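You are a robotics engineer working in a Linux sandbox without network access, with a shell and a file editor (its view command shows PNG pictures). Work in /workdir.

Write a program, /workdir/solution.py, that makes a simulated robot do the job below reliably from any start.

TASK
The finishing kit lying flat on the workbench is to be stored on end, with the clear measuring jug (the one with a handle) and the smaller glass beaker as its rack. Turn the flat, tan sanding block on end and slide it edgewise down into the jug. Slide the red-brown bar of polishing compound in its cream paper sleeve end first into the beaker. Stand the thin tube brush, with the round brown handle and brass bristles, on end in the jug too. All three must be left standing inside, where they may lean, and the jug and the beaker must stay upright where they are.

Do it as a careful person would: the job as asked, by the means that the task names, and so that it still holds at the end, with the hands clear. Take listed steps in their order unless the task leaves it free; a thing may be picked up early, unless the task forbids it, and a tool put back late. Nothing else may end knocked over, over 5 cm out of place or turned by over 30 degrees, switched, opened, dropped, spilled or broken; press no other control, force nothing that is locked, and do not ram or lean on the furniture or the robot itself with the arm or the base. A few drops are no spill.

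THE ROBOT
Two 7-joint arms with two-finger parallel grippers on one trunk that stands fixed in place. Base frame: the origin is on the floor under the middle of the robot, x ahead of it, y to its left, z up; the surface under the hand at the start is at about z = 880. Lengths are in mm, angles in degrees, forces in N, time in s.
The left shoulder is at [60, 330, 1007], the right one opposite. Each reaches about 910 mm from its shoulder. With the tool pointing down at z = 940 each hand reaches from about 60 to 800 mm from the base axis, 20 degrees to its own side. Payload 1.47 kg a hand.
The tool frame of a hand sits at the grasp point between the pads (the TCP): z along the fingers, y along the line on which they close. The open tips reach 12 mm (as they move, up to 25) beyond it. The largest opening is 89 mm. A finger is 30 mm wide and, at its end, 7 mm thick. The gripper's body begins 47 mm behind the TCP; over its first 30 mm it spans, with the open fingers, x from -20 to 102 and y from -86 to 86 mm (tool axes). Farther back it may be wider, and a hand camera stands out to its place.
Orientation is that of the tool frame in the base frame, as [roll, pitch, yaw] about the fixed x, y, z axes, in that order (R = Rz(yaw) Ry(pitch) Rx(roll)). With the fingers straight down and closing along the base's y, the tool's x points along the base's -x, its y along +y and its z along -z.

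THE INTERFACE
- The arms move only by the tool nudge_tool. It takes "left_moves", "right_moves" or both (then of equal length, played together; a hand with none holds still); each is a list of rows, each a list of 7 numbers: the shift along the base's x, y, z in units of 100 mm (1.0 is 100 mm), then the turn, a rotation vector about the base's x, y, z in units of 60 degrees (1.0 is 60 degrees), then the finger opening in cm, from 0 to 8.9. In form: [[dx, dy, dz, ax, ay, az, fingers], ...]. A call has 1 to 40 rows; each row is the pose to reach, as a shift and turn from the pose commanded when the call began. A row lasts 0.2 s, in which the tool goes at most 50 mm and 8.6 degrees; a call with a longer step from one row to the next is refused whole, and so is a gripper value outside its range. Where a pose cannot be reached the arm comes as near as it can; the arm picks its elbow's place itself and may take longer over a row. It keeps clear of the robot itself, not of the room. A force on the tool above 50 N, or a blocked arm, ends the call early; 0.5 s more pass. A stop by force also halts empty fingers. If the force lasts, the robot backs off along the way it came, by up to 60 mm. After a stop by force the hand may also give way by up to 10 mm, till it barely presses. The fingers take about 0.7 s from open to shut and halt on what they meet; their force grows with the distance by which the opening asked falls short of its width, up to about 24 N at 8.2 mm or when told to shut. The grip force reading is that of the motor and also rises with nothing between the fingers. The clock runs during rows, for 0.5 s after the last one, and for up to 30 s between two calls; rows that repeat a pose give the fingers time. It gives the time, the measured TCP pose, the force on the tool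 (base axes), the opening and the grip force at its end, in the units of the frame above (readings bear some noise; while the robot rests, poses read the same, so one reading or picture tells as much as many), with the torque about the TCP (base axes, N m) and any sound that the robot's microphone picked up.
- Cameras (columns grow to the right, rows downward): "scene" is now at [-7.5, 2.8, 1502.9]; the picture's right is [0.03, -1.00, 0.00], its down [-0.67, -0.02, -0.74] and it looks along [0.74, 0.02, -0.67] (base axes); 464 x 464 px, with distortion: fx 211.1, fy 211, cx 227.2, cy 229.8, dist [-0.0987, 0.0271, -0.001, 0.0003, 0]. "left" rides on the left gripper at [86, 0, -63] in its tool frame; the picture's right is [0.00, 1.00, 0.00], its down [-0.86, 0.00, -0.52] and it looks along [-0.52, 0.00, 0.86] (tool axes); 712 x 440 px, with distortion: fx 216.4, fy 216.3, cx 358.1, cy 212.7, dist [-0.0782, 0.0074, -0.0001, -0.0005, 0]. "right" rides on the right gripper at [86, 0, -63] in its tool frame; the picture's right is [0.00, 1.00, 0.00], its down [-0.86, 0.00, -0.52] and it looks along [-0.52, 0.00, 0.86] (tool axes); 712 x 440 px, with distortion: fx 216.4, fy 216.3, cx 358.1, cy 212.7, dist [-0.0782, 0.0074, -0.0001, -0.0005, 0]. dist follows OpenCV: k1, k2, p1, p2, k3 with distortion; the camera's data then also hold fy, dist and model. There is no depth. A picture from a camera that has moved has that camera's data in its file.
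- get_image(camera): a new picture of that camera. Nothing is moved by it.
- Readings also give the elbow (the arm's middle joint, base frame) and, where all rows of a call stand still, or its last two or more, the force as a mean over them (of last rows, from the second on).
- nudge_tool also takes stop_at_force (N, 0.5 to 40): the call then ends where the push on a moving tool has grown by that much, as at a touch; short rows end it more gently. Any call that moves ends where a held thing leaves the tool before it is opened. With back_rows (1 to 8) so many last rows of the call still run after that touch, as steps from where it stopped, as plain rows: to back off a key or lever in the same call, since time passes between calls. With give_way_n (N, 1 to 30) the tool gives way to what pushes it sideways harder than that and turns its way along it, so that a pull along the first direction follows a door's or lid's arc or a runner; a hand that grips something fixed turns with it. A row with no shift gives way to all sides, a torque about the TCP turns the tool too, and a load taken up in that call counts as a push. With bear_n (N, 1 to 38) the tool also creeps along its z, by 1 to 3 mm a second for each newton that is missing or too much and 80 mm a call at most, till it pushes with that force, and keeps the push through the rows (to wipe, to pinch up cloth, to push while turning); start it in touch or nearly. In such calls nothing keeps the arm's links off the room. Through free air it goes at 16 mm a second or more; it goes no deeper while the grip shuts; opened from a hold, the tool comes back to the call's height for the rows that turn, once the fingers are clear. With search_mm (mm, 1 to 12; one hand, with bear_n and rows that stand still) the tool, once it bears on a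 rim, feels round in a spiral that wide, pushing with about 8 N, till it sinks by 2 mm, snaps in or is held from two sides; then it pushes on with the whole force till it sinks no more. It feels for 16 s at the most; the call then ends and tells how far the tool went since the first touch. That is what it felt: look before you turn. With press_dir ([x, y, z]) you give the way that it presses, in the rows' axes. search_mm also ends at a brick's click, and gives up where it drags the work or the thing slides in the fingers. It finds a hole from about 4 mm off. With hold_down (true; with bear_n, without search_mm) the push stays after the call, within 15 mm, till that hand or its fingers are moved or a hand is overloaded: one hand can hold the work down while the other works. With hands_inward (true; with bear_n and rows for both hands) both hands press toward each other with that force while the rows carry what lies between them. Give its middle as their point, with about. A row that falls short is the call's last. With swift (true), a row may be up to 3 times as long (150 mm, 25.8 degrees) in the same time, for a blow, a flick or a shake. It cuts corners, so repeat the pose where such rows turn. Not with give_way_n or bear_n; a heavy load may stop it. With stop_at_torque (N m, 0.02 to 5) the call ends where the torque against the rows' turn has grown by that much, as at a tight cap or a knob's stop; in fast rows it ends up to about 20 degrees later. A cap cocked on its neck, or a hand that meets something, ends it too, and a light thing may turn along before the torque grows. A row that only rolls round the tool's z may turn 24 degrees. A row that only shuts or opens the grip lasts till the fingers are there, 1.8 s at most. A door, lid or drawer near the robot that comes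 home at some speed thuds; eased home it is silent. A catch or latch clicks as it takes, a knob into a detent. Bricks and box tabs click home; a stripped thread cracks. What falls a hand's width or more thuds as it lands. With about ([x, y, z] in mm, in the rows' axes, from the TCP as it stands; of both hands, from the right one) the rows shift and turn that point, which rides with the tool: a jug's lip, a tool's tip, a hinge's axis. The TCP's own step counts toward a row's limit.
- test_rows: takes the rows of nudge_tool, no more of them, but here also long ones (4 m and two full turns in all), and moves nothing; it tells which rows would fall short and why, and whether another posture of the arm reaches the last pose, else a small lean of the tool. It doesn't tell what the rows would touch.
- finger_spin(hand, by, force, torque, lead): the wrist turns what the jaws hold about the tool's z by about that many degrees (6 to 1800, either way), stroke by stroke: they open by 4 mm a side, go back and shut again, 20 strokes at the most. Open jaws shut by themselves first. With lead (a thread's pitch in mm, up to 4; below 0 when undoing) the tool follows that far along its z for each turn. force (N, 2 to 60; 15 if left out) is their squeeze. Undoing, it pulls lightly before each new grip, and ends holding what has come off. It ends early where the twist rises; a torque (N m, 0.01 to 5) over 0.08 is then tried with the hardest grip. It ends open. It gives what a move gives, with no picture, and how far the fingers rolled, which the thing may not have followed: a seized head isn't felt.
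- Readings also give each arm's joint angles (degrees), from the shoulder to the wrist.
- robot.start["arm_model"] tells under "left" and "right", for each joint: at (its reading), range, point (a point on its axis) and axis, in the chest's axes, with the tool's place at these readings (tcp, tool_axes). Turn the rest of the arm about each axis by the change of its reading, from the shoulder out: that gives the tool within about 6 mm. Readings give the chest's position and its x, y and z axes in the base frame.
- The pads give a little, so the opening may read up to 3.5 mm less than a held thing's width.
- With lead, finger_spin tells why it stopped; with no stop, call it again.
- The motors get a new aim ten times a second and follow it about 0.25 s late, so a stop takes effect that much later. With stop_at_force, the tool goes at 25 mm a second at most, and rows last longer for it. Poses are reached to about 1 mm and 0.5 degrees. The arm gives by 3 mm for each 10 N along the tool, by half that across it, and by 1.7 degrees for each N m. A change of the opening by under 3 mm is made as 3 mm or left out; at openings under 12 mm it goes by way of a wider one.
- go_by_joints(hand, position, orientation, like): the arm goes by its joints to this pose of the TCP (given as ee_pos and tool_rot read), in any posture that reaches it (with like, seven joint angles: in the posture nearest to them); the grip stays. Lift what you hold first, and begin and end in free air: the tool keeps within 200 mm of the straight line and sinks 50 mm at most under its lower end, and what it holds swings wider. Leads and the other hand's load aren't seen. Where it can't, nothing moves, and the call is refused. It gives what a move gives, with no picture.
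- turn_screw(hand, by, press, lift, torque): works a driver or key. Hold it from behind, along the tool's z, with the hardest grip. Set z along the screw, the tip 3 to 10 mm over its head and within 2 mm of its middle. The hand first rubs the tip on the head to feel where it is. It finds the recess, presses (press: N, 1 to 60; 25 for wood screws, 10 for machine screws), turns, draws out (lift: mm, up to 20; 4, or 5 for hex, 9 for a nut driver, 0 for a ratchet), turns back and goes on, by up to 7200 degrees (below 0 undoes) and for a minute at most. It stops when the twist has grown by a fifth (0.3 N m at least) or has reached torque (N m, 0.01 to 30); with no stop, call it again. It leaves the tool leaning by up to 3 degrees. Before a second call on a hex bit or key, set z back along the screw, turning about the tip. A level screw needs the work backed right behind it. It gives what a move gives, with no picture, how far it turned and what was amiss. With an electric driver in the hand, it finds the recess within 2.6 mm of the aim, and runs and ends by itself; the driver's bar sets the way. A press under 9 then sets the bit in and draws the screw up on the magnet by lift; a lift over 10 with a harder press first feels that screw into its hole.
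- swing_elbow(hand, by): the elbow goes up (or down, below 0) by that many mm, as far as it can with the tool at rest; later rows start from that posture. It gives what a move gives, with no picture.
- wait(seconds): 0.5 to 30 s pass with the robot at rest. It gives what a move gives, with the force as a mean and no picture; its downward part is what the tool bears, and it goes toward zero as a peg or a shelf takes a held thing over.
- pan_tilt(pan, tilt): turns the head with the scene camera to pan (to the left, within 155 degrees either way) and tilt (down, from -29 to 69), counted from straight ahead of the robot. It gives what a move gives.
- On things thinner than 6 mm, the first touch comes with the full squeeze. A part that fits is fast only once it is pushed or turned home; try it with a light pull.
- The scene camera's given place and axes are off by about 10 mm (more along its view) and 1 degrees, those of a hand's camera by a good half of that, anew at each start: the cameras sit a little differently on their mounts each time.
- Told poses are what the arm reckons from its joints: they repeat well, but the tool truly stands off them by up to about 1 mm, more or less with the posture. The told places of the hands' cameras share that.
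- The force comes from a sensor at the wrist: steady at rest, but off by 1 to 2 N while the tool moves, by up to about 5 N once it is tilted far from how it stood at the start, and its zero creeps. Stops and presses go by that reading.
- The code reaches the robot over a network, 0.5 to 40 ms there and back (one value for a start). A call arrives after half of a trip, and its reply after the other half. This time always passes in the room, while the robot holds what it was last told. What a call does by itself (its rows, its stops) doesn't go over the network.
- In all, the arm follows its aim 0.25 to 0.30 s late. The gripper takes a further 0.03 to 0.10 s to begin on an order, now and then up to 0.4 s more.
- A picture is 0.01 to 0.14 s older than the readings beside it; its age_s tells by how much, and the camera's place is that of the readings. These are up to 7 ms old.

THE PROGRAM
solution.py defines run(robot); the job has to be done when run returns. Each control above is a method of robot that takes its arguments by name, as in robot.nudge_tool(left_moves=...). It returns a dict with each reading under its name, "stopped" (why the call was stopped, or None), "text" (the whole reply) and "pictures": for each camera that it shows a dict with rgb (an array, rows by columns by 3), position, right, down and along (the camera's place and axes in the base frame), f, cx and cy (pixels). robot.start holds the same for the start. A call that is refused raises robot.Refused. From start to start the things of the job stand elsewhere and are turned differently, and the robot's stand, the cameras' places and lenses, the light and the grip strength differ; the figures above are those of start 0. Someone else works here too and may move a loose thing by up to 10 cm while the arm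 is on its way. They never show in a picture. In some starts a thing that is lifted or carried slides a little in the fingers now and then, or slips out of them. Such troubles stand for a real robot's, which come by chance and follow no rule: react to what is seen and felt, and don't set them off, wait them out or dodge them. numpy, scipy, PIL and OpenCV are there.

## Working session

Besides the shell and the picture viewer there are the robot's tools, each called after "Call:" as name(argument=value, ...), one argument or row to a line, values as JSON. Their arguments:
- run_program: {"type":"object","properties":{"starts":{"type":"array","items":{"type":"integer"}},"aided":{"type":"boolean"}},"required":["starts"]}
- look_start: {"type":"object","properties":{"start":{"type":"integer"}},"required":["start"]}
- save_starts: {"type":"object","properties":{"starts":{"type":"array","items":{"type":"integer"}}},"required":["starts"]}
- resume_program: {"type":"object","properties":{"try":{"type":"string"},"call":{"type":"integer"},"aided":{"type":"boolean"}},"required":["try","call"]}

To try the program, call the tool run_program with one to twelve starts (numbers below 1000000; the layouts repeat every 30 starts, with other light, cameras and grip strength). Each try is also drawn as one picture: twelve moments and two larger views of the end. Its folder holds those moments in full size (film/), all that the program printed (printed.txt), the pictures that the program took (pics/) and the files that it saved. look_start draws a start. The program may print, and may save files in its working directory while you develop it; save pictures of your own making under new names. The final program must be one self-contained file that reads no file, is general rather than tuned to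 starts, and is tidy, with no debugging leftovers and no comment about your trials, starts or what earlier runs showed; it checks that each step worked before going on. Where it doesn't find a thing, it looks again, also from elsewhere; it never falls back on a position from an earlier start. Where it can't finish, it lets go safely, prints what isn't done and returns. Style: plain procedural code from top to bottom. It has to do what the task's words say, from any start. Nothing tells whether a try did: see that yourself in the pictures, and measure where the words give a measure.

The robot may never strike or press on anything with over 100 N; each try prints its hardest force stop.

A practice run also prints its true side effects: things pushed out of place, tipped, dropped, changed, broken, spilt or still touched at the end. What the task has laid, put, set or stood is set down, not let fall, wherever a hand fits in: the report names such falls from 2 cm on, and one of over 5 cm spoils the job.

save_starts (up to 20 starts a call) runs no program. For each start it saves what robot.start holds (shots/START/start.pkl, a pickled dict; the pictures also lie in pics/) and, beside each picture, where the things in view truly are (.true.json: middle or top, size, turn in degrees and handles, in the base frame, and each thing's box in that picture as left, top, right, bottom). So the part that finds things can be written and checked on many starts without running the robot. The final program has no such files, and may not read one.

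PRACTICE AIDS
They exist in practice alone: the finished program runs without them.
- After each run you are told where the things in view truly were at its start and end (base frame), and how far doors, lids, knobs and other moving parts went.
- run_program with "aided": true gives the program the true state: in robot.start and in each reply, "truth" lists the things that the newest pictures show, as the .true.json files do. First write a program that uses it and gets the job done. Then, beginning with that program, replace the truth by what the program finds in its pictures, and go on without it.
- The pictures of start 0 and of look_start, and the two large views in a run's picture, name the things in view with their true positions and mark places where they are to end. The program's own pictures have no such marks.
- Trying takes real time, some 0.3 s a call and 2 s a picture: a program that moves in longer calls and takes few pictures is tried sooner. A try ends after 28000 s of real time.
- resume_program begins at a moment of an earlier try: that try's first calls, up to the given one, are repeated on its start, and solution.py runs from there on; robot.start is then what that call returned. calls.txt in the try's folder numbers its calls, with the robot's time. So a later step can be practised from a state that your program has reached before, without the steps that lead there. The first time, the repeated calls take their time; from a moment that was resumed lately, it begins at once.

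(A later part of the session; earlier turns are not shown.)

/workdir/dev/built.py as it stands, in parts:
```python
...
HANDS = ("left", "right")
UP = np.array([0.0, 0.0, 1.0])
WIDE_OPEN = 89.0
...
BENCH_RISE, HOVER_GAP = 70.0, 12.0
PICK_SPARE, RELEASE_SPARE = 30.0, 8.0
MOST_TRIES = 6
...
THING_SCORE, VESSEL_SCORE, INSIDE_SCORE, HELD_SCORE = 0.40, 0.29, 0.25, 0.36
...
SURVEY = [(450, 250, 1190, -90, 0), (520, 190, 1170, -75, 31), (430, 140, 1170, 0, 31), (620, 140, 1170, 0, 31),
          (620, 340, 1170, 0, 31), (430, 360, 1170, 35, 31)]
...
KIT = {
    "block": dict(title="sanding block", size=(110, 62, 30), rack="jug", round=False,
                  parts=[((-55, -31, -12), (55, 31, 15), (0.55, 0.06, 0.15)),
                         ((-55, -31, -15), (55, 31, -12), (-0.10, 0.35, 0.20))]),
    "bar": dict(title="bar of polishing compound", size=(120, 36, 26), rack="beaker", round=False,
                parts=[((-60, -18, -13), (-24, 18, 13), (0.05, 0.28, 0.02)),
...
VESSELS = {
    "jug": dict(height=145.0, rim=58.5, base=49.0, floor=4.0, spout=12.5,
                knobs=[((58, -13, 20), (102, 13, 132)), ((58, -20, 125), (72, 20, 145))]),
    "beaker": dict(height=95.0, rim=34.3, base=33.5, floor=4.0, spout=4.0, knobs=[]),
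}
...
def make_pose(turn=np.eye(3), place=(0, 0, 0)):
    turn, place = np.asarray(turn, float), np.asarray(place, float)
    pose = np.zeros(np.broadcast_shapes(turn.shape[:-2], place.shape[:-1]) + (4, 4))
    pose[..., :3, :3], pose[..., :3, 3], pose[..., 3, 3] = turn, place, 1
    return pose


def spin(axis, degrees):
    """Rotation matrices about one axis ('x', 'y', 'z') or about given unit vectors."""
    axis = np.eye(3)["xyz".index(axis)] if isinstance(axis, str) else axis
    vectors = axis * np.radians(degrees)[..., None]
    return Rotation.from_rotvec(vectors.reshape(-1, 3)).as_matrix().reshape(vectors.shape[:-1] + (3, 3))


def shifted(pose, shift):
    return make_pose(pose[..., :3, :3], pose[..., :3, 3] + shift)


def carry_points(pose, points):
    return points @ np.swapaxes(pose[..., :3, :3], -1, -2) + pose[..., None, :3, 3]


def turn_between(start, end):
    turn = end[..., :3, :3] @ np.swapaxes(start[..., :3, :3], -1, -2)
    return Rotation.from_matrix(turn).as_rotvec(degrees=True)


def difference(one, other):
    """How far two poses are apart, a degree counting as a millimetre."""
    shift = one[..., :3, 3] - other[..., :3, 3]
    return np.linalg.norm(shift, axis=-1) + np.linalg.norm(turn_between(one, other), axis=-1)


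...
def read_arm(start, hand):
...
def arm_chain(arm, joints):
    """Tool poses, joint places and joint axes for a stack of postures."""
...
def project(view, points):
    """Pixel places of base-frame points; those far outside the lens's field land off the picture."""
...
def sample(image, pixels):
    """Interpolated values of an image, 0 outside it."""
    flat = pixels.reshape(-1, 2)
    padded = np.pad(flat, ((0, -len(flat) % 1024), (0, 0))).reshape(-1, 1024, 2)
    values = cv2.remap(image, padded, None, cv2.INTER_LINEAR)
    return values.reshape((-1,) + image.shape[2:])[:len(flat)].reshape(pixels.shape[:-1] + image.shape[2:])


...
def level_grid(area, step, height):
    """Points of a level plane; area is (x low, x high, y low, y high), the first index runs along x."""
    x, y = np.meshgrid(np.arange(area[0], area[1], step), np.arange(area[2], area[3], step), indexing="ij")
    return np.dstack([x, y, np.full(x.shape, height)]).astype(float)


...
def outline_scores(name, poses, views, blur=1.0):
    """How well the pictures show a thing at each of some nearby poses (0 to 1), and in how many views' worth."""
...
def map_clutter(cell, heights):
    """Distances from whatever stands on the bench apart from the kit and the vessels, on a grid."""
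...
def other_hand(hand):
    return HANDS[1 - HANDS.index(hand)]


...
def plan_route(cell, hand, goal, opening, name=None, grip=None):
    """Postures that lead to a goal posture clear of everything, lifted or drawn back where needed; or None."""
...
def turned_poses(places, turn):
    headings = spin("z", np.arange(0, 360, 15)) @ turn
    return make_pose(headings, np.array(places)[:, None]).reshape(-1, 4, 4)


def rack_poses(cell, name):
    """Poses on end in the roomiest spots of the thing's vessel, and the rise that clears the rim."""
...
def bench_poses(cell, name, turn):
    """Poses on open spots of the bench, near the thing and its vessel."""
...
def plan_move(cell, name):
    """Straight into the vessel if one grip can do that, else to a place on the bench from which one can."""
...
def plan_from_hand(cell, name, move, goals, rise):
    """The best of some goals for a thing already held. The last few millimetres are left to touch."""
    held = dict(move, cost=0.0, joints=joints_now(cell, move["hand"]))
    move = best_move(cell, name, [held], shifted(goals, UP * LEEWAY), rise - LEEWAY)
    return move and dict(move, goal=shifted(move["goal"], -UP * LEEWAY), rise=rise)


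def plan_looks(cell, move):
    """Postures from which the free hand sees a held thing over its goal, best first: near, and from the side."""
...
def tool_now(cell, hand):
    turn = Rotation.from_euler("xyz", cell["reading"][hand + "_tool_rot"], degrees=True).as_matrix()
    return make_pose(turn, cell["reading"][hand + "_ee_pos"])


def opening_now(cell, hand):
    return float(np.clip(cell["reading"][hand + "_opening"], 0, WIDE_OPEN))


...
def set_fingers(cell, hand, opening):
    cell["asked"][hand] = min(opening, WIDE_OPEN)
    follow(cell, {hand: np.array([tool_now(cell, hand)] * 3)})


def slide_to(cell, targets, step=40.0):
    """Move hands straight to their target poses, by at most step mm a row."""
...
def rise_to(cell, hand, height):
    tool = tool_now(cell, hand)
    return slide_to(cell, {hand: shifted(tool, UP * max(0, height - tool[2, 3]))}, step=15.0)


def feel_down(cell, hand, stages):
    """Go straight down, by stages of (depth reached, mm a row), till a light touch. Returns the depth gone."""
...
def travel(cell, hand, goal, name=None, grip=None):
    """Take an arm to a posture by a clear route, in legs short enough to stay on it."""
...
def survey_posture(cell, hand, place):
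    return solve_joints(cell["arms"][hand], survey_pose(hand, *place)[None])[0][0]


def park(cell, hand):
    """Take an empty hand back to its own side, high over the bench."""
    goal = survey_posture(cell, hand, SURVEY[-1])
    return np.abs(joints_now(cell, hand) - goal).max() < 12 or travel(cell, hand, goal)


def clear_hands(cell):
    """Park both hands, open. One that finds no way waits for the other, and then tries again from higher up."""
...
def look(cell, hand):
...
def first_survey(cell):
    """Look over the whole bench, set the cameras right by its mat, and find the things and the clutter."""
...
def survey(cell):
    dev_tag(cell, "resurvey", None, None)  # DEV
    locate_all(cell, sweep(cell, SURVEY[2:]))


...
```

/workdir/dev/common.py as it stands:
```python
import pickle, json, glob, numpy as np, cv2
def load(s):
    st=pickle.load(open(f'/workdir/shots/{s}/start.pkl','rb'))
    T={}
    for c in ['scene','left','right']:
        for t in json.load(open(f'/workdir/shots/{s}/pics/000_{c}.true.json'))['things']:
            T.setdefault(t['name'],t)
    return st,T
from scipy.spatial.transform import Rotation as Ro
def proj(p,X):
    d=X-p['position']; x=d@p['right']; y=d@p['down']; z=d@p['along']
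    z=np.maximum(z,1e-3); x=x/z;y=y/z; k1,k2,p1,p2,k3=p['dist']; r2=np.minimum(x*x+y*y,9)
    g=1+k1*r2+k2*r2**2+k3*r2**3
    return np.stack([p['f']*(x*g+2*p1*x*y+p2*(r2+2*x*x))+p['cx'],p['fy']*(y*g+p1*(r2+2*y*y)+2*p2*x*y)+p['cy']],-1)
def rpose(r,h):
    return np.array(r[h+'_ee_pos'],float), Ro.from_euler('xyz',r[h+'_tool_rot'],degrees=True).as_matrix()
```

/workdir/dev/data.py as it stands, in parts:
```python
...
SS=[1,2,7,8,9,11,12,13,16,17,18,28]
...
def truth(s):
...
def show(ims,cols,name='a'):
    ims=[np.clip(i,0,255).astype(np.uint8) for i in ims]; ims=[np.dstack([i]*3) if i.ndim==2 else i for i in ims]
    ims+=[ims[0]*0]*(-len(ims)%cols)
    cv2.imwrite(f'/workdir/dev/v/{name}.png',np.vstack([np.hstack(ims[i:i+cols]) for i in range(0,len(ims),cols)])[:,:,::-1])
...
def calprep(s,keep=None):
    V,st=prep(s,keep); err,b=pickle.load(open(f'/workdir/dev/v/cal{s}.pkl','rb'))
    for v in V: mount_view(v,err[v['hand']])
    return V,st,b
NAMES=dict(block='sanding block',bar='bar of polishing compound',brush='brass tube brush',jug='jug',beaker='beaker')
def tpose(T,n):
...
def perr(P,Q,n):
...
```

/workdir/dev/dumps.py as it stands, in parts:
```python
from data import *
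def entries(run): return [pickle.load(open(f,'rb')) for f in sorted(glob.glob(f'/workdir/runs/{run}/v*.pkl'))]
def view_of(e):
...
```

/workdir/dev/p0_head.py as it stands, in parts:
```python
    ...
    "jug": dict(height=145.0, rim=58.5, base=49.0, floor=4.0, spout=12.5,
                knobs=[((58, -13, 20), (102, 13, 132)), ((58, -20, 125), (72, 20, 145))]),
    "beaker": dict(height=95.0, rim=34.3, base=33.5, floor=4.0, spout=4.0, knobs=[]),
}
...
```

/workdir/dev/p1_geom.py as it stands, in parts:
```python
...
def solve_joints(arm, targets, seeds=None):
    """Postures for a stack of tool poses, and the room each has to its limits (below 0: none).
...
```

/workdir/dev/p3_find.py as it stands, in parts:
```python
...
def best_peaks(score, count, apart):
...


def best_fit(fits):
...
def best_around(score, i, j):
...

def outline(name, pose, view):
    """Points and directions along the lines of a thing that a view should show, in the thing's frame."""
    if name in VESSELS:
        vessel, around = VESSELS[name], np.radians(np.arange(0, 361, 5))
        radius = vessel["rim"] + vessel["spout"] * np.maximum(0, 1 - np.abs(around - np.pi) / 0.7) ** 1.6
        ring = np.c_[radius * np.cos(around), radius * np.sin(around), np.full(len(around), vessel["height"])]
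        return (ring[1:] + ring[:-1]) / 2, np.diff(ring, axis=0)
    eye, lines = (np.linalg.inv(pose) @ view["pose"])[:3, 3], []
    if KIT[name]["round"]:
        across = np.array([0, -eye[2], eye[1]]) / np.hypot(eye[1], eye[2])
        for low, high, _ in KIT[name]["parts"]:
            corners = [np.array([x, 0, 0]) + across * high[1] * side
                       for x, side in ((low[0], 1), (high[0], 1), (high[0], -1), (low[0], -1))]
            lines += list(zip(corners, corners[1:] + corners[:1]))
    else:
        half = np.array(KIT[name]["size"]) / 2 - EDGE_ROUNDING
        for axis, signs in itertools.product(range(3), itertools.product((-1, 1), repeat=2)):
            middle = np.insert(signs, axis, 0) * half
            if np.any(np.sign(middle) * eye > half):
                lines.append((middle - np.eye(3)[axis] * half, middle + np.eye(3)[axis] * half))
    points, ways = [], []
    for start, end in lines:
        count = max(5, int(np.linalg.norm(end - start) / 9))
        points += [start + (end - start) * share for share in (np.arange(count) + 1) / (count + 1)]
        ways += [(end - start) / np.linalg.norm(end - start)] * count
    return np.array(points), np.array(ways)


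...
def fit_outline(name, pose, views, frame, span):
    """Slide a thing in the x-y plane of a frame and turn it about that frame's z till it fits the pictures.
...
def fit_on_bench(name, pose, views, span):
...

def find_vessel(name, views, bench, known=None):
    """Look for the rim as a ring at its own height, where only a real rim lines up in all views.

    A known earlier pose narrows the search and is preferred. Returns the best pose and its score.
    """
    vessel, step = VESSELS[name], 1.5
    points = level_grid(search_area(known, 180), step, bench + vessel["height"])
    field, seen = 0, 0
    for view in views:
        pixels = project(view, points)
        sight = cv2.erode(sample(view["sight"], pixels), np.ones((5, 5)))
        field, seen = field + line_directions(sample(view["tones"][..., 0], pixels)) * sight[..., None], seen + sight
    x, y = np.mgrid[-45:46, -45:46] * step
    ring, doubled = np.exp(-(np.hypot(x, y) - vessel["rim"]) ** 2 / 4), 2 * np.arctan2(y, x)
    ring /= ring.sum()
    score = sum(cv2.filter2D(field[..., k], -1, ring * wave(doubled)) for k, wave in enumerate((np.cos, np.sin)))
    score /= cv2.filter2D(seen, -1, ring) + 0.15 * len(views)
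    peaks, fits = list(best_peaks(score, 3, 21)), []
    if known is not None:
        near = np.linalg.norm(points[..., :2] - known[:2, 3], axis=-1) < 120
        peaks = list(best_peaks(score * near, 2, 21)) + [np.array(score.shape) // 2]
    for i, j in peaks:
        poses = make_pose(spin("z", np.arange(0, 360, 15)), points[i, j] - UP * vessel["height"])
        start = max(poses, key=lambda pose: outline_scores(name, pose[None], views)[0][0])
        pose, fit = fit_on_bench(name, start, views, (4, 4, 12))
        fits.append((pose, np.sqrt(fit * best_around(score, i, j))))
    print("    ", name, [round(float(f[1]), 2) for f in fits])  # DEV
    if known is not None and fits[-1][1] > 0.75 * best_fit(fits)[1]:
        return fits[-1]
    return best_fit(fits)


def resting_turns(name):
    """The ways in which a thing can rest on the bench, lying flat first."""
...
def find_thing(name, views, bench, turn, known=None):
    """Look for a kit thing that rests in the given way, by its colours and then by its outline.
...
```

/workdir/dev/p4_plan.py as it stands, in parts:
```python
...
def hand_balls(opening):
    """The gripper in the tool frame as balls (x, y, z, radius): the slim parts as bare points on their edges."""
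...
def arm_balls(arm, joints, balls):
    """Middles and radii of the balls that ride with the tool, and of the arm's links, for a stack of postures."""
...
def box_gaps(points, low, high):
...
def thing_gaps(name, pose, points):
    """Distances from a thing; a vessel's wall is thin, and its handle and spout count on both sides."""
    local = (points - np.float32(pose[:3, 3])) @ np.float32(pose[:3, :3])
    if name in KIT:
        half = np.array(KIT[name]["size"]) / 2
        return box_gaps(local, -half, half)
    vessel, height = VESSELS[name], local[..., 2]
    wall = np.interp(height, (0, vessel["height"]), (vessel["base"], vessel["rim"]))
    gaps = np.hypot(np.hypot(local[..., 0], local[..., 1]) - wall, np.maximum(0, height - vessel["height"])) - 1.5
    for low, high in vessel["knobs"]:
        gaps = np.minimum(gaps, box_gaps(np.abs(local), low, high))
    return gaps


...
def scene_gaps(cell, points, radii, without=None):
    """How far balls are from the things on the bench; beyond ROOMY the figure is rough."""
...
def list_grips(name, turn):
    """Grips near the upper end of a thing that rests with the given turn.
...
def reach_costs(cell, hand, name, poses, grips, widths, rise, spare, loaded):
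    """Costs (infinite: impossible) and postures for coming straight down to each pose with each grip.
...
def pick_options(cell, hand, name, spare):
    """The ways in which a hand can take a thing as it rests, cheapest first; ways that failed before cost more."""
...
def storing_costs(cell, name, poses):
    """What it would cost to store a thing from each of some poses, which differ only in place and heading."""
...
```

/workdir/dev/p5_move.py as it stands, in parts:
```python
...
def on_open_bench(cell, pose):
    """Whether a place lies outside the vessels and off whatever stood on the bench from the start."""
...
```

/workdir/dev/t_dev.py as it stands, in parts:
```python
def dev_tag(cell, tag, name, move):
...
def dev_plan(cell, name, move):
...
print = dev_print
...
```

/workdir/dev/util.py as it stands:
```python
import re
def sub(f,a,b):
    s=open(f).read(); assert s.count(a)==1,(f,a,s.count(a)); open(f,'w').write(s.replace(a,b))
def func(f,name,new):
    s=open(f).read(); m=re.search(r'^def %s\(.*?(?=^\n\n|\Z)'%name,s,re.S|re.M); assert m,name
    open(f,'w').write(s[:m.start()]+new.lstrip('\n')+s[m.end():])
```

```bash
cd /workdir/dev; cat > p6_job.py <<'E'


# ---------------------------------------------------------------- the job

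def holds(cell, move):
    return abs(opening_now(cell, move["hand"]) - move["width"] + 1.5) < 4.5


def let_go(cell, move, spare, height):
    set_fingers(cell, move["hand"], move["width"] + spare)
    rise_to(cell, move["hand"], height)


def look_again(cell, name, least_score):
    """A thing's pose from a fresh look with both hands, or None if it no longer rests where it did."""
    known, views = cell["poses"][name], [look(cell, hand) for hand in HANDS]
    fits = find_thing(name, views, cell["bench"], known[:3, :3], known)
    pose, score = best_fit(fit for fit in fits if on_open_bench(cell, fit[0]))
    print("   again", name, round(score, 2), round(difference(fits[-1][0], known), 1), [round(float(f[1]), 2) for f in fits])  # DEV
    return pose if score > least_score and difference(pose, known) < 12 else None


def take(cell, name, move):
    """Grip a thing and lift it, having seen it from above and then between the fingers; True if it is held."""
    hand = move["hand"]
    set_fingers(cell, hand, move["width"] + move["spare"])
    if not travel(cell, hand, move["joints"]):
        return False
    dev_tag(cell, "pre", name, move)  # DEV
    pose = look_again(cell, name, THING_SCORE)
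    if pose is None:
        return False
    tool = pose @ np.linalg.inv(cell["poses"][name]) @ move["pose"] @ np.linalg.inv(move["grip"])
    above = tool[2, 3] + BENCH_RISE
    if not slide_to(cell, {hand: shifted(tool, UP * BENCH_RISE)}):
        return False
    cell["poses"][name] = pose
    if KIT[name]["round"]:
        depth = feel_down(cell, hand, [(BENCH_RISE - 5, 5), (BENCH_RISE + 9, 1)])[0]
        rise_to(cell, hand, above - depth + 2.5)
    else:
        depth = feel_down(cell, hand, [(BENCH_RISE, 5)])[0]
    cell["handled"].add(name)
    dev_tag(cell, "around", name, move); look_again(cell, name, 0)  # DEV
    if depth > BENCH_RISE - 5:
        set_fingers(cell, hand, 0)
        print("   grip", cell["reading"][hand + "_opening"], cell["reading"][hand + "_grasp_force"], (tool_now(cell, hand) - tool)[:3, 3].round(1))  # DEV
        if holds(cell, move) and rise_to(cell, hand, above) and holds(cell, move):
            return True
    let_go(cell, move, move["spare"], above)
    return False


def watch(cell, name, move, skip):
    """See with the free hand how the held thing sits in the fingers and where its vessel stands.

    What differs much from the plan has to show from a second side too. The first skip viewpoints come last.
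    Returns the grip and the vessel's pose, as planned wherever the pictures leave doubt.
    """
    hand, rack = move["hand"], KIT[name]["rack"]
    dev_tag(cell, "hover", name, move); look(cell, hand)  # DEV
    grip, vessel = move["grip"], cell["poses"][rack]
    views, postures, held_score, vessel_score = [], plan_looks(cell, name, move), 0, 0
    for posture in postures[skip:] + postures[:skip]:
        if len(views) == 3 or not holds(cell, move):
            break
        if not travel(cell, other_hand(hand), posture):
            continue
        views.append(look(cell, other_hand(hand)))
        grip, held_score = fit_in_hand(name, move["grip"], tool_now(cell, hand), views)
        print("   in hand", round(held_score, 2), (np.linalg.inv(grip) - np.linalg.inv(move["grip"]))[:3, 3].round(1), turn_between(grip, move["grip"])[1].round(1))  # DEV
        settled = held_score > HELD_SCORE and (len(views) > 1 or difference(grip, move["grip"]) < 15)
        if move["stores"]:
            vessel, vessel_score = find_vessel(rack, views, cell["bench"], cell["poses"][rack])
            print("   rack", round(vessel_score, 2), (vessel - cell["poses"][rack])[:3, 3].round(1))  # DEV
            if len(views) == 1 and np.linalg.norm((vessel - cell["poses"][rack])[:3, 3]) > 8:
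                vessel_score = 0
            settled &= vessel_score > VESSEL_SCORE
        if settled:
            break
    return grip if held_score > HELD_SCORE else move["grip"], vessel if vessel_score > VESSEL_SCORE else cell["poses"][rack]


def follow_vessel(cell, rack, seen):
    """Shift a vessel, and what already stands in it, toward where it was last seen. Returns the shift."""
    shift = seen[:3, 3] - cell["poses"][rack][:3, 3]
    if np.linalg.norm(shift) < 4:
        shift = shift / 2
        seen = shifted(cell["poses"][rack], shift)
    cell["poses"][rack] = seen
    for name, thing in KIT.items():
        if cell["states"][name] == "stored" and thing["rack"] == rack:
            cell["poses"][name] = shifted(cell["poses"][name], shift)
    return shift


def lower(cell, name, move):
    """Lower the held thing, and let go if it is felt to stand at about the right depth; else rise again."""
    hand, rise = move["hand"], move["rise"]
    hover = shifted(move["goal"] @ np.linalg.inv(move["grip"]), UP * rise)
    slide_to(cell, {hand: hover}, step=15.0)
    if difference(tool_now(cell, hand), hover) > 5 or not holds(cell, move):
        return False
    depth, touched = feel_down(cell, hand, [(2 * HOVER_GAP * move["stores"], 3), (rise - 12, 20), (rise + 14, 1.2)])
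    if not (touched and depth > rise - 18 and holds(cell, move)):
        rise_to(cell, hand, hover[2, 3])
        return False
    cell["poses"][name] = move["goal"]
    cell["states"][name] = "stored" if move["stores"] else "loose"
    dev_tag(cell, "down", name, move); look(cell, other_hand(hand))  # DEV
    let_go(cell, move, RELEASE_SPARE, hover[2, 3])
    return True


def deliver(cell, name, move):
    """Carry the held thing to its goal, aim anew by what is seen there, and set it down; True once it stands."""
    hand, arrived = move["hand"], False
    for attempt in range(4):
        if not holds(cell, move):
            return False
        if not arrived:
            park(cell, other_hand(hand))
            arrived = travel(cell, hand, move["goal_joints"], name, move["grip"])
            if not arrived:
                continue
        move["grip"], vessel = watch(cell, name, move, attempt)
        goal = shifted(move["goal"], follow_vessel(cell, KIT[name]["rack"], vessel))
        revised = plan_from_hand(cell, name, move, goal[None], move["rise"])
        if not revised:
            park(cell, other_hand(hand))
            goals = rack_poses(cell, name)[0] if move["stores"] else turned_poses([goal[:3, 3]], goal[:3, :3])
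            revised = plan_from_hand(cell, name, move, goals, move["rise"])
        if not revised:
            return False
        move.update(revised)
        hover = shifted(move["goal"] @ np.linalg.inv(move["grip"]), UP * move["rise"])
        arrived = difference(tool_now(cell, hand), hover) < 35
        if arrived and lower(cell, name, move):
            return True
    return False


def put_back(cell, name, move):
    """Set a thing that can't go on down on an open spot, or failing that where it was taken from."""
    hand = move["hand"]
    print("   PUT BACK", name)  # DEV
    park(cell, other_hand(hand))
    for turn in [move["pose"][:3, :3]] + resting_turns(name):
        back = plan_from_hand(cell, name, dict(move, stores=False), bench_poses(cell, name, turn), BENCH_RISE)
        if back and travel(cell, hand, back["goal_joints"], name, move["grip"]) and lower(cell, name, back):
            return
        if not holds(cell, move):
            return
    travel(cell, hand, move["taken_at"], name, move["grip"])
    height = tool_now(cell, hand)[2, 3]
    feel_down(cell, hand, [(height - cell["bench"], 10)])
    let_go(cell, move, PICK_SPARE, height)


def handle(cell, name):
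    """Move a loose thing into its vessel, by way of the bench where it needs a new grip.

    Ends at the first mishap. Returns whether there was any move to try.
    """
    if cell["states"][name] != "loose" or cell["states"][KIT[name]["rack"]] != "standing":
        return False
    for done in range(3):
        move = plan_move(cell, name)
        if not move:
            print("   NO PLAN", name)  # DEV
            return done > 0
        dev_plan(cell, name, move)  # DEV
        move["taken_at"], planned_grip = move["joints"], move["grip"]
        taken = take(cell, name, move)
        if not (taken and deliver(cell, name, move)):
            cell["failed"][name].append(planned_grip)
            if taken and holds(cell, move):
                put_back(cell, name, move)
            break
        if move["stores"] or not clear_hands(cell):
            break
    return True


def report(cell):
    undone = [f"the {name} was not seen standing upright" for name in VESSELS if cell["states"][name] != "standing"]
    undone += [f"the {thing['title']} is not in the {thing['rack']}" if cell["states"][name] == "loose" else
               f"the {thing['title']} was not seen in the {thing['rack']} or on the bench"
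               for name, thing in KIT.items() if cell["states"][name] != "stored"]
    print("Not done: " + "; ".join(undone) + "." if undone else "Done: all three things stand in their vessels.")
    print("time", cell["reading"]["time_s"])  # DEV


def run(robot):
    warnings.filterwarnings("ignore", "Gimbal lock")
    cell = dict(robot=robot, reading=robot.start, arms={hand: read_arm(robot.start, hand) for hand in HANDS},
                asked=dict.fromkeys(HANDS, WIDE_OPEN), errors={}, mats={}, poses={}, handled=set(),
                states=dict.fromkeys([*VESSELS, *KIT], "missing"), failed={name: [] for name in KIT})
    first_survey(cell)
    for name in KIT:
        tries = idle = 0
        while cell["states"][name] != "stored" and tries < MOST_TRIES and idle < 2:
            tries += 1
            idle = 0 if handle(cell, name) else idle + 1
            if not clear_hands(cell):
                print("Not finished: an arm has no clear way back.")
                return report(cell)
            survey(cell)
    report(cell)
E
python - <<'E'
from util import *
func('p3_find.py','fit_in_hand','''
def fit_in_hand(name, grip, tool, views):
    """Correct a held thing's pose in the tool frame; it can only slide between the pads or swing about their line."""
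    frame, span = tool @ make_pose(spin("x", 90), UP * 8), np.array([9.0, 9.0, 9.0])
    pose, score = fit_outline(name, tool @ grip, views, frame, span)
    if score < HELD_SCORE or difference(pose, tool @ grip) > 10:
        for swing, sag in itertools.product((-54, -36, -18, 0, 18, 36, 54), (0, 15)):
            start = shifted(frame @ make_pose(spin("z", swing)) @ np.linalg.inv(frame) @ tool @ grip, -UP * sag)
            other, other_score = fit_outline(name, start, views, frame, span)
            if other_score > score + 0.05:
                pose, score = other, other_score
    return np.linalg.inv(tool) @ pose, score
''')
E
cat > tplan.py <<'E'
from data import *
import built; built.print=lambda *a:(LOOK.append(a[1:]))
LOOK=[]
maps=pickle.load(open('v/maps.pkl','rb'))
def setj(cell,h,q):
    T=arm_chain(cell['arms'][h],q[None])[0][0]; R=cell['reading']
    R[h+'_joint angles']=q; R[h+'_ee_pos']=T[:3,3]; R[h+'_tool_rot']=Rotation.from_matrix(T[:3,:3]).as_euler('xyz',degrees=True)
def mkcell(s):
    st=common.load(s)[0]; T=truth(s)
    cell=dict(arms={h:read_arm(st,h) for h in HANDS},reading={},poses={n:tpose(T,n) for n in NAMES},bench=880.,failed={n:[] for n in KIT},states={n:'loose' if n in KIT else 'standing' for n in NAMES})
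    if s in maps: b,cell['front'],H=maps[s]
    else:
        cell['front']=min(cell['poses'][n][0,3] for n in NAMES)//50*50+22; cell['front']=min(cell['front'],522)
        H=np.zeros(maps[1][2].shape)
    cell['clutter']=map_clutter(cell,H)
    cell['rest']={h:survey_posture(cell,h,SURVEY[-1]) for h in HANDS}
    for h in HANDS: setj(cell,h,cell['rest'][h])
    return cell
def lean(T): return np.degrees(np.arccos(-T[2,2]))*np.sign(T[2,0]+1e-9)
if __name__=='__main__':
  warnings.filterwarnings("ignore")
  for s in map(int,sys.argv[1:]):
    cell=mkcell(s); out=[]
    for name in KIT:
        for k in range(4):
            t=time.time(); m=plan_move(cell,name); t=time.time()-t
            if not m: out.append(name+' NO PLAN'); break
            h=m['hand']; o=other_hand(h)
            r1=plan_route(cell,h,m['joints'],min(89,m['width']+30)); setj(cell,h,m['joints'])
            r2=plan_route(cell,h,m['goal_joints'],m['width'],name,m['grip']); setj(cell,h,m['goal_joints'])
            B=m['goal']@np.linalg.inv(m['grip'])
            L=plan_looks(cell,name,m)
            r3=next((r for r in (plan_route(cell,o,l,89) for l in L) if r is not None),None)
            cell['poses'][name]=m['goal']
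            if m['stores']: cell['states'][name]='stored'
            r4=plan_route(cell,h,cell['rest'][h],m['width']+8); setj(cell,h,cell['rest'][h])
            out.append('%s%s%s %.1f %d %s %s'%(name[:2],h[0].upper(),'!' if m['stores'] else '_',m['cost'],lean(B),''.join('X' if r is None else str(len(r)) for r in (r1,r2,r3,r4)),'%d:%.1f/%.1f'%(len(L),*LOOK[-1][:2]) if L else 'BLIND'))
            if m['stores']: break
    print(s,' | '.join(out),flush=True)
E
python -c "import data"; python tplan.py $(seq 0 14) > /tmp/o1 2>&1 & python tplan.py $(seq 15 29) > /tmp/o2 2>&1; wait; cat /tmp/o1 /tmp/o2
```

```text
0 blR_ 0.8 -59 1111 6:0.6/0.6 | blR! 3.6 9 1211 6:0.9/0.9 | baL! 3.6 89 1211 6:0.7/0.4 | brL! 2.5 89 1211 6:0.8/0.8
1 blR_ 1.2 -39 1111 6:0.6/0.7 | blR! 4.0 19 1211 6:0.9/0.9 | baL! 3.7 89 1211 6:0.6/0.8 | brR! 2.3 89 1211 6:0.8/0.9
2 blR_ 2.0 -39 1111 6:0.7/1.0 | blR! 4.0 20 1211 6:0.9/0.9 | baL! 3.7 89 1211 6:0.6/0.8 | brL! 3.0 -89 1211 6:0.8/0.9
3 blR_ 0.9 89 1212 6:0.6/0.8 | blR! 4.0 19 1211 6:0.9/0.9 | baL! 3.8 89 1211 6:0.6/0.8 | brL! 2.9 -89 1211 6:0.8/0.8
4 blR_ 0.6 -59 1211 6:0.6/0.7 | blR! 3.1 -9 1211 6:0.9/0.9 | baL! 3.7 -80 1211 6:0.7/0.8 | brR! 6.3 -89 2111 6:0.8/0.9
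5 blR_ 1.2 89 1212 6:0.6/0.8 | blR! 4.1 19 1211 6:0.9/0.9 | baL! 3.6 89 1211 6:0.6/0.8 | brR! 2.3 -89 1211 6:0.8/0.8
6 blR_ 1.4 89 1212 6:0.6/0.7 | blR! 4.1 19 1211 6:0.9/0.9 | baL! 3.8 -80 1211 6:0.7/0.8 | brL! 3.8 80 1211 6:0.8/0.9
7 blL_ 3.3 -59 1312 6:0.6/0.7 | blR! 3.7 9 1211 6:0.9/0.9 | baL! 3.5 89 1211 6:0.6/0.8 | brL! 2.7 -89 1211 6:0.8/0.7
8 blR_ 0.2 89 1212 6:0.5/0.8 | blR! 3.1 -9 1211 6:0.9/0.9 | baL_ -0.3 0 1111 6:0.4/0.6 | baL! 3.5 89 1211 6:0.6/0.8 | brR! 2.7 89 1211 6:0.8/0.9
9 blR_ 1.2 89 1212 6:0.6/0.8 | blR! 3.9 19 1211 6:0.9/0.9 | baL! 3.7 -80 1211 6:0.7/0.8 | brush NO PLAN
10 blR_ 0.5 89 1212 6:0.6/0.7 | blR! 3.3 9 1211 6:0.9/0.9 | baL! 3.8 -80 1211 6:0.7/0.8 | brR! 2.5 -89 1211 6:0.8/0.9
11 blR_ 0.3 89 1212 6:0.5/0.4 | blR! 3.0 9 1211 6:0.9/0.9 | baL! 3.4 89 1211 6:0.6/0.8 | brL! 3.6 89 1211 6:0.8/0.9
12 blR_ 1.0 -59 1111 6:0.6/0.7 | blR! 3.7 20 1211 6:0.9/0.9 | baL! 3.7 89 1211 6:0.6/0.8 | brL! 5.5 -80 1211 6:0.8/0.8
13 blR_ 0.2 89 2312 6:0.6/0.8 | blR! 2.5 0 1211 6:0.9/0.9 | baL! 3.6 89 1211 6:0.6/0.8 | brL! 3.5 89 1211 6:0.8/0.9
14 blR_ 1.0 89 1212 6:0.6/0.7 | blR! 4.1 19 1211 6:0.9/0.9 | baL! 3.7 89 1211 6:0.6/0.8 | brL! 2.6 -89 1211 6:0.8/0.8
15 blR_ 0.3 89 1211 6:0.6/0.8 | blR! 3.2 9 1211 6:0.9/0.9 | baL! 3.5 89 1211 6:0.6/0.8 | brL! 3.1 -89 1211 6:0.8/0.8
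16 blR_ 1.7 89 1211 6:0.6/0.7 | blR! 4.5 20 1211 6:0.9/0.9 | baL! 4.7 -80 1211 6:0.7/0.8 | brL! 3.7 89 1211 6:0.8/0.9
17 blR_ 2.5 80 1112 6:0.6/0.7 | blR! 5.4 29 1211 6:0.8/0.9 | baL! 4.0 80 1211 6:0.7/0.8 | brL! 3.4 89 1211 6:0.8/0.9
18 blR_ 0.5 89 1212 6:0.6/0.8 | blR! 3.4 9 1211 6:0.9/0.9 | baL! 3.4 89 1211 6:0.6/0.8 | brR! 2.4 -89 1211 6:0.8/0.9
19 blR_ 0.8 89 1211 6:0.6/0.8 | blR! 3.7 9 1211 6:0.9/0.9 | baL! 3.6 89 1211 6:0.6/0.8 | brL! 3.1 -89 1211 6:0.8/0.7
20 blR_ 0.5 89 1212 6:0.6/0.7 | blR! 3.3 9 1211 6:0.9/0.9 | baL! 7.5 89 1211 6:0.6/0.8 | brL! 3.0 89 1211 6:0.8/0.8
21 blR_ 2.4 89 1212 6:0.6/0.8 | blR! 5.4 29 1211 6:0.8/0.9 | baL! 3.7 89 1211 6:0.6/0.8 | brL! 2.8 -89 1111 6:0.8/0.8
22 blR_ 1.3 -39 1111 6:0.6/0.8 | blR! 4.2 19 1211 6:0.9/0.9 | baL! 3.8 -80 1211 6:0.7/0.8 | brL! 2.5 89 1211 6:0.8/0.9
23 blR_ 1.0 89 1212 6:0.6/0.7 | blR! 3.9 19 1211 6:0.9/0.9 | baL! 3.7 89 1211 6:0.6/0.8 | brL! 5.0 -89 1211 6:0.8/0.8
24 blR_ 0.4 -39 1111 6:0.6/0.6 | blR! 3.1 9 1211 6:0.9/0.9 | baL! 3.8 -80 1211 6:0.7/0.8 | brR! 2.5 -89 1211 6:0.8/0.9
25 blR_ 1.0 89 2212 6:0.6/0.8 | blR! 3.8 -20 1211 6:0.9/0.9 | baL! 3.6 89 1211 6:0.7/0.6 | brR! 2.7 -89 1211 6:0.8/0.8
26 blR_ 2.3 -39 1111 6:0.5/0.8 | blR! 5.0 20 1211 6:0.9/0.9 | baL_ 1.0 89 1211 6:0.6/0.6 | baL! 2.8 20 1211 6:0.7/0.9 | brR_ -1.3 0 1111 6:1.0/0.0 | brR! 2.4 89 1211 6:0.8/0.9
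27 blR_ 1.3 -50 1111 6:0.6/0.8 | blR! 4.0 20 1211 6:0.9/0.9 | baL! 4.1 -80 1211 6:0.6/0.7 | brL! 2.7 -89 1211 6:0.8/0.9
28 blR_ -0.2 89 1212 6:0.6/0.8 | blR! 2.5 0 1211 6:0.9/0.9 | baL! 3.7 89 1211 6:0.6/0.8 | brL! 3.1 -89 1211 6:0.8/0.9
29 blR_ 0.5 80 1212 6:0.6/0.6 | blR! 3.3 9 1211 6:0.9/0.9 | baL! 3.7 89 1211 6:0.6/0.8 | brR! 2.6 89 2211 6:0.8/0.8
```

```bash
cd /workdir/dev; cat > a.py <<'E'
from tplan import *
warnings.filterwarnings("ignore")
cell=mkcell(9)
print({n:(p[:3,3].round(),round(np.degrees(np.arctan2(p[1,0],p[0,0])))) for n,p in cell['poses'].items()},cell['front'])
for name in ('block','block','bar'):
    m=plan_move(cell,name); cell['poses'][name]=m['goal']
    if m['stores']: cell['states'][name]='stored'
print(cell['poses']['block'].round(2))
O=[pick_options(cell,h,'brush',30) for h in HANDS]; print([len(o) for o in O])
goals,rise=rack_poses(cell,'brush'); print(np.unique(goals[:,:3,3],axis=0))
grips,widths,scant=list_grips('brush',np.eye(3))
for h in HANDS:
    c=reach_costs(cell,h,'brush',goals,grips,widths,rise,8,True)[0]; print(h,np.isfinite(c).sum(),c.min())
g=bench_poses(cell,'brush',np.eye(3)); print(np.unique(g[:,:3,3],axis=0), np.sort(storing_costs(cell,'brush',g))[:5])
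E
python a.py
```

```text
{'block': (array([ 675., -332.,  895.]), 136), 'bar': (array([502., 280., 893.]), -79), 'brush': (array([594.,  21., 887.]), -178), 'jug': (array([ 677., -122.,  880.]), -85), 'beaker': (array([663., 247., 880.]), 148)} 472.0
[[   0.     1.     0.3  677. ]
 [   0.     0.3   -1.  -122. ]
 [  -1.     0.     0.   939. ]
 [   0.     0.     0.     1. ]]
[0, 0]
[[ 666.   -92.   972.5]
 [ 688.  -152.   972.5]]
left 319 1.3433071382886923
right 604 0.9962752278617331
[[ 532. -230.  887.]
 [ 532. -120.  887.]
 [ 532.  -50.  887.]
 [ 532.   20.  887.]
 [ 532.  140.  887.]
 [ 562. -300.  887.]
 [ 572.   80.  887.]
 [ 612. -350.  887.]] [1.5 1.5 1.5 1.5 1.5]
```

```bash
cd /workdir/dev; cat > a.py <<'E'
from tplan import *
warnings.filterwarnings("ignore")
cell=mkcell(9); P=cell['poses']['brush']
grips,widths,scant=list_grips('brush',P[:3,:3]); tools=P@np.linalg.inv(grips)
for h in HANDS:
    j,room=solve_joints(cell['arms'][h],shifted(tools,UP*70)); j0,room0=solve_joints(cell['arms'][h],tools,j)
    pts,rad=arm_balls(cell['arms'][h],j0,hand_balls(14+11))
    cl=scene_gaps(dict(cell,poses={}),pts,rad).min(1); jg=(thing_gaps('jug',cell['poses']['jug'],np.float32(pts))-rad).min(1)
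    ok=np.flatnonzero((room>6)&(room0>6)); print(h,len(grips),len(ok))
    for k in ok[np.argsort(-np.minimum(cl,jg)[ok])][:6]: print('  lean',round(lean(tools[k])),tools[k,:3,3].round(),'clutter',cl[k].round(),'jug',jg[k].round(),'room',room[k].round(),room0[k].round())
b,f,H=maps[9]; im=cv2.applyColorMap(np.uint8(H[::-1,::-1]*.9),cv2.COLORMAP_JET)[...,::-1]
C=(cell['clutter'][...,2]<=0)[::-1,::-1]; im[~C]=im[~C]//3
show([cv2.resize(im,None,fx=3,fy=3,interpolation=cv2.INTER_NEAREST)],1)
E
python a.py
```

```text
left 64 6
  lean 0 [627.  22. 906.] clutter 37.0 jug -4.0 room 30.0 40.0
  lean 0 [627.  22. 906.] clutter 73.0 jug -4.0 room 25.0 25.0
  lean 0 [652.  23. 906.] clutter 29.0 jug -14.0 room 18.0 30.0
  lean 0 [652.  23. 906.] clutter 56.0 jug -14.0 room 18.0 24.0
  lean 0 [665.  23. 906.] clutter 25.0 jug -15.0 room 8.0 24.0
  lean 0 [665.  23. 906.] clutter 41.0 jug -15.0 room 8.0 24.0
right 64 2
  lean 0 [627.  22. 906.] clutter 73.0 jug -4.0 room 18.0 25.0
  lean 0 [627.  22. 906.] clutter 37.0 jug -4.0 room 18.0 30.0
```

```bash
cd /workdir/dev; cat > a.py <<'E'
from dumps import *
import built; built.print=lambda *a:None
out=[]
for s in SS:
    V,st,b=calprep(s); T=truth(s); r=[]
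    for W in (V,V[6:]):
        p,sc=find_vessel('jug',W,b); r.append(int(perr(p,tpose(T,'jug'),'jug')[2]))
    q=p@make_pose(spin('z',180)); 
    out.append((s,r,round(float(outline_scores('jug',p[None],V)[0][0]-outline_scores('jug',q[None],V)[0][0]),2)))
print(out); out=[]
for s in (60,64,71,72,73,78,88,89):
    T=truth(s); E=entries('007_start%d'%s)
    out.append((s,sorted({int(perr(e['poses']['jug'],tpose(T,'jug'),'jug')[2]) for e in E if 'poses' in e})))
print(out)
E
python a.py
```

```text
[(1, [0, 0], 0.12), (2, [0, 0], 0.12), (7, [1, 1], 0.1), (8, [0, 1], 0.12), (9, [-179, -124], 0.02), (11, [0, -157], -0.01), (12, [-1, -1], 0.15), (13, [1, 1], 0.07), (16, [0, 0], 0.12), (17, [0, 0], 0.1), (18, [0, -1], 0.07), (28, [-2, 0], 0.08)]
[(60, [-177, 0]), (64, [-147, 0]), (71, [-147, 0, 1]), (72, [-1, 0, 1, 3]), (73, [0]), (78, [0]), (88, [-1, 0]), (89, [0])]
```

```bash
cd /workdir/dev; cat > a.py <<'E'
from dumps import *
import built; built.print=lambda *a:None
ims=[]
for s in (9,11,1,13,17,28):
    V,st,b=calprep(s); P=tpose(truth(s),'jug')
    for z in (145,126):
        pts=carry_points(P,level_grid((-110,110,-110,110),1.25,z).reshape(-1,3)).reshape(176,176,3)
        L=[]
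        for v in V:
            px=project(v,pts); L.append(np.where(sample(v['sight'],px)>.9,sample(v['tones'][...,0],px),np.nan))
        ims.append(128+np.nan_to_num(np.nanmedian(L,0))*300)
show(ims[::2]+ims[1::2],6)
E
python a.py 2>&1 | grep -v -i warn
```

```text
(no output)
```

View /workdir/dev/v/a.png

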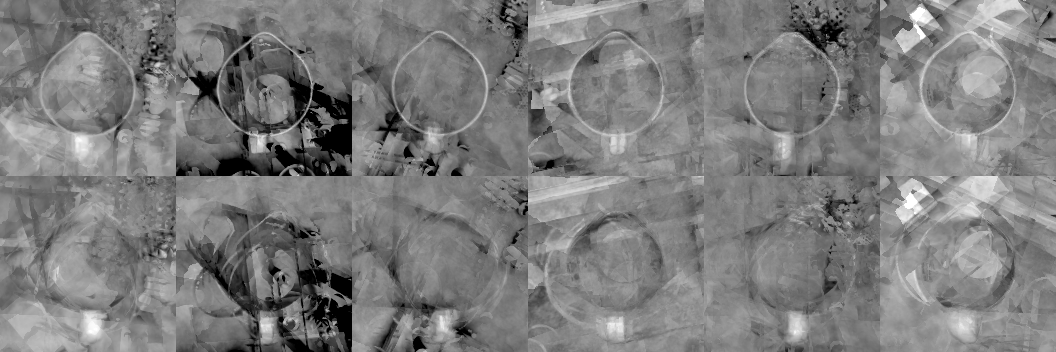

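```bash
cd /workdir/dev; python - <<'E'
from util import *
sub('p0_head.py','knobs=[((58, -13, 20), (102, 13, 132)), ((58, -20, 125), (72, 20, 145))]),','knobs=[((58, -13, 20), (102, 13, 132)), ((-72, -20, 125), (-58, 20, 145))],\n                handle=[(x, y, 126) for x in (68, 76, 84) for y in (-5, 5)]),')
sub('p0_head.py','spout=4.0, knobs=[]),','spout=4.0, knobs=[], handle=[]),')
sub('p4_plan.py','''    """Distances from a thing; a vessel's wall is thin, and its handle and spout count on both sides."""''','''    """Distances from a thing; a vessel is a thin wall with knobs on it for its handle and its spout."""''')
sub('p4_plan.py','box_gaps(np.abs(local), low, high))','box_gaps(local, low, high))')
sub('p3_find.py','''def outline(name, pose, view):
    """Points and directions along the lines of a thing that a view should show, in the thing's frame."""
    if name in VESSELS:
        vessel, around = VESSELS[name], np.radians(np.arange(0, 361, 5))
        radius = vessel["rim"] + vessel["spout"] * np.maximum(0, 1 - np.abs(around - np.pi) / 0.7) ** 1.6
        ring = np.c_[radius * np.cos(around), radius * np.sin(around), np.full(len(around), vessel["height"])]
        return''','''def rim_points(vessel, degrees):
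    around = np.radians(degrees)
    radius = vessel["rim"] + vessel["spout"] * np.maximum(0, 1 - np.abs(around - np.pi) / 0.7) ** 1.6
    return np.c_[radius * np.cos(around), radius * np.sin(around), np.full(len(around), vessel["height"])]


def outline(name, pose, view):
    """Points and directions along the lines of a thing that a view should show, in the thing's frame."""
    if name in VESSELS:
        ring = rim_points(VESSELS[name], np.arange(0, 361, 5))
        return''')
sub('p3_find.py','''def find_vessel(''','''def turn_vessel(vessel, place, views):
    """A vessel's pose at a place: the glass shows lighter than what is beside it along the spout and on the handle."""
    poses, score = make_pose(spin("z", np.arange(0, 360, 4)), place), 0
    for marks, aside in ((rim_points(vessel, np.arange(160, 201, 4)), (4.5, 0, 0)), (vessel["handle"], (0, 24, 0))):
        if len(marks):
            points = np.array([carry_points(poses, marks + side * np.array(aside)) for side in (-1, 0, 1)])
            pixels = [project(view, points) for view in views]
            light = np.ma.array([sample(view["tones"][..., 0], at) for view, at in zip(views, pixels)],
                                mask=[sample(view["sight"], at) < 0.9 for view, at in zip(views, pixels)])
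            ridge = np.ma.median(light[:, 1] - np.ma.maximum(light[:, 0], light[:, 2]), 0).filled(0)
            score = score + np.clip(ridge, -0.05, 0.15).mean(1)
    return poses[score.argmax()]


def find_vessel(''')
sub('p3_find.py','''    peaks, fits = list(best_peaks(score, 3, 21)), []
    if known is not None:
        near = np.linalg.norm(points[..., :2] - known[:2, 3], axis=-1) < 120
        peaks = list(best_peaks(score * near, 2, 21)) + [np.array(score.shape) // 2]
    for i, j in peaks:
        poses = make_pose(spin("z", np.arange(0, 360, 15)), points[i, j] - UP * vessel["height"])
        start = max(poses, key=lambda pose: outline_scores(name, pose[None], views)[0][0])
        pose, fit = fit_on_bench(name, start, views, (4, 4, 12))
        fits.append((pose, np.sqrt(fit * best_around(score, i, j))))
''','''    if known is not None:
        score *= np.linalg.norm(points[..., :2] - known[:2, 3], axis=-1) < 120
    starts = [(turn_vessel(vessel, points[i, j] - UP * vessel["height"], views), score[i, j])
              for i, j in best_peaks(score, 3, 21)]
    if known is not None:
        starts.append((known, best_around(score, *np.array(score.shape) // 2)))
    fits = []
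    for start, ringed in starts:
        pose, fit = fit_on_bench(name, start, views, (4, 4, 5))
        fits.append((pose, np.sqrt(fit * max(ringed, 0))))
''')
E
cat > a.py <<'E'
from dumps import *
import built; built.print=lambda *a:None
out=[]
for s in SS:
    V,st,b=calprep(s); T=truth(s); r=[]
    for W in (V,V[6:]):
        p,sc=find_vessel('jug',W,b); r.append(int(perr(p,tpose(T,'jug'),'jug')[2]))
    p2,sc2=find_vessel('beaker',V,b)
    out.append((s,r,round(float(sc),2),int(perr(p2,tpose(T,'beaker'),'beaker')[2]),round(float(np.hypot(*perr(p2,tpose(T,'beaker'),'beaker')[:2])),1)))
print(out); out=[]
for s in (60,64,71,72,73,78,88,89):
    T=truth(s); E=[e for e in entries('007_start%d'%s) if e['tag']=='resurvey'][:8]
    p,sc=find_vessel('jug',[view_of(e) for e in E],880)
    out.append((s,int(perr(p,tpose(T,'jug'),'jug')[2])))
print(out)
E
python a.py; python tplan.py 9 4 12 23 26 20 8
```

```text
[(1, [0, 0], 0.57, -24, 1.8), (2, [0, 0], 0.53, -37, 0.1), (7, [0, 1], 0.52, -73, 0.5), (8, [0, 1], 0.58, -63, 0.9), (9, [0, 0], 0.49, 41, 2.0), (11, [0, 0], 0.58, 24, 1.0), (12, [-1, -1], 0.59, 19, 0.9), (13, [0, 0], 0.53, 63, 1.2), (16, [0, 0], 0.56, 42, 0.7), (17, [0, 0], 0.52, 39, 1.0), (18, [0, 0], 0.53, 37, 0.2), (28, [0, -1], 0.54, -59, 1.4)]
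[(60, 0), (64, 1), (71, 0), (72, 0), (73, 0), (78, 0), (88, 0), (89, 0)]
9 blR_ 1.2 89 1212 6:0.6/0.8 | blR! 3.9 19 1211 6:0.9/0.9 | baL! 3.7 -80 1211 6:0.7/0.8 | brL! 7.6 89 1211 6:0.8/0.9
4 blR_ 0.6 -59 1211 6:0.6/0.7 | blR! 3.1 -9 1211 6:0.9/0.9 | baL! 3.7 -80 1211 6:0.7/0.8 | brR! 6.3 -89 2111 6:0.8/0.9
12 blR_ 1.0 -59 1111 6:0.6/0.7 | blR! 3.7 20 1211 6:0.9/0.9 | baL! 3.7 89 1211 6:0.6/0.8 | brL! 5.5 -80 1211 6:0.8/0.8
23 blR_ 1.0 89 1212 6:0.6/0.7 | blR! 3.9 19 1211 6:0.9/0.9 | baL! 3.7 89 1211 6:0.6/0.8 | brL! 5.0 -89 1211 6:0.8/0.8
26 blR_ 2.3 -39 1111 6:0.5/0.8 | blR! 5.0 20 1211 6:0.9/0.9 | baL_ 1.0 89 1211 6:0.6/0.6 | baL! 2.8 20 1211 6:0.7/0.9 | brR_ -1.3 0 1111 6:0.5/0.5 | brR! 2.4 -89 1211 6:0.8/0.8
20 blR_ 0.5 89 1212 6:0.6/0.7 | blR! 3.3 9 1211 6:0.9/0.9 | baL! 7.5 89 1211 6:0.6/0.8 | brL! 3.0 89 1211 6:0.8/0.8
8 blR_ 0.2 89 1212 6:0.5/0.8 | blR! 3.1 -9 1211 6:0.9/0.9 | baL_ -0.3 0 1111 6:0.4/0.6 | baL! 3.5 89 1211 6:0.6/0.8 | brR! 2.7 89 1211 6:0.8/0.9
```

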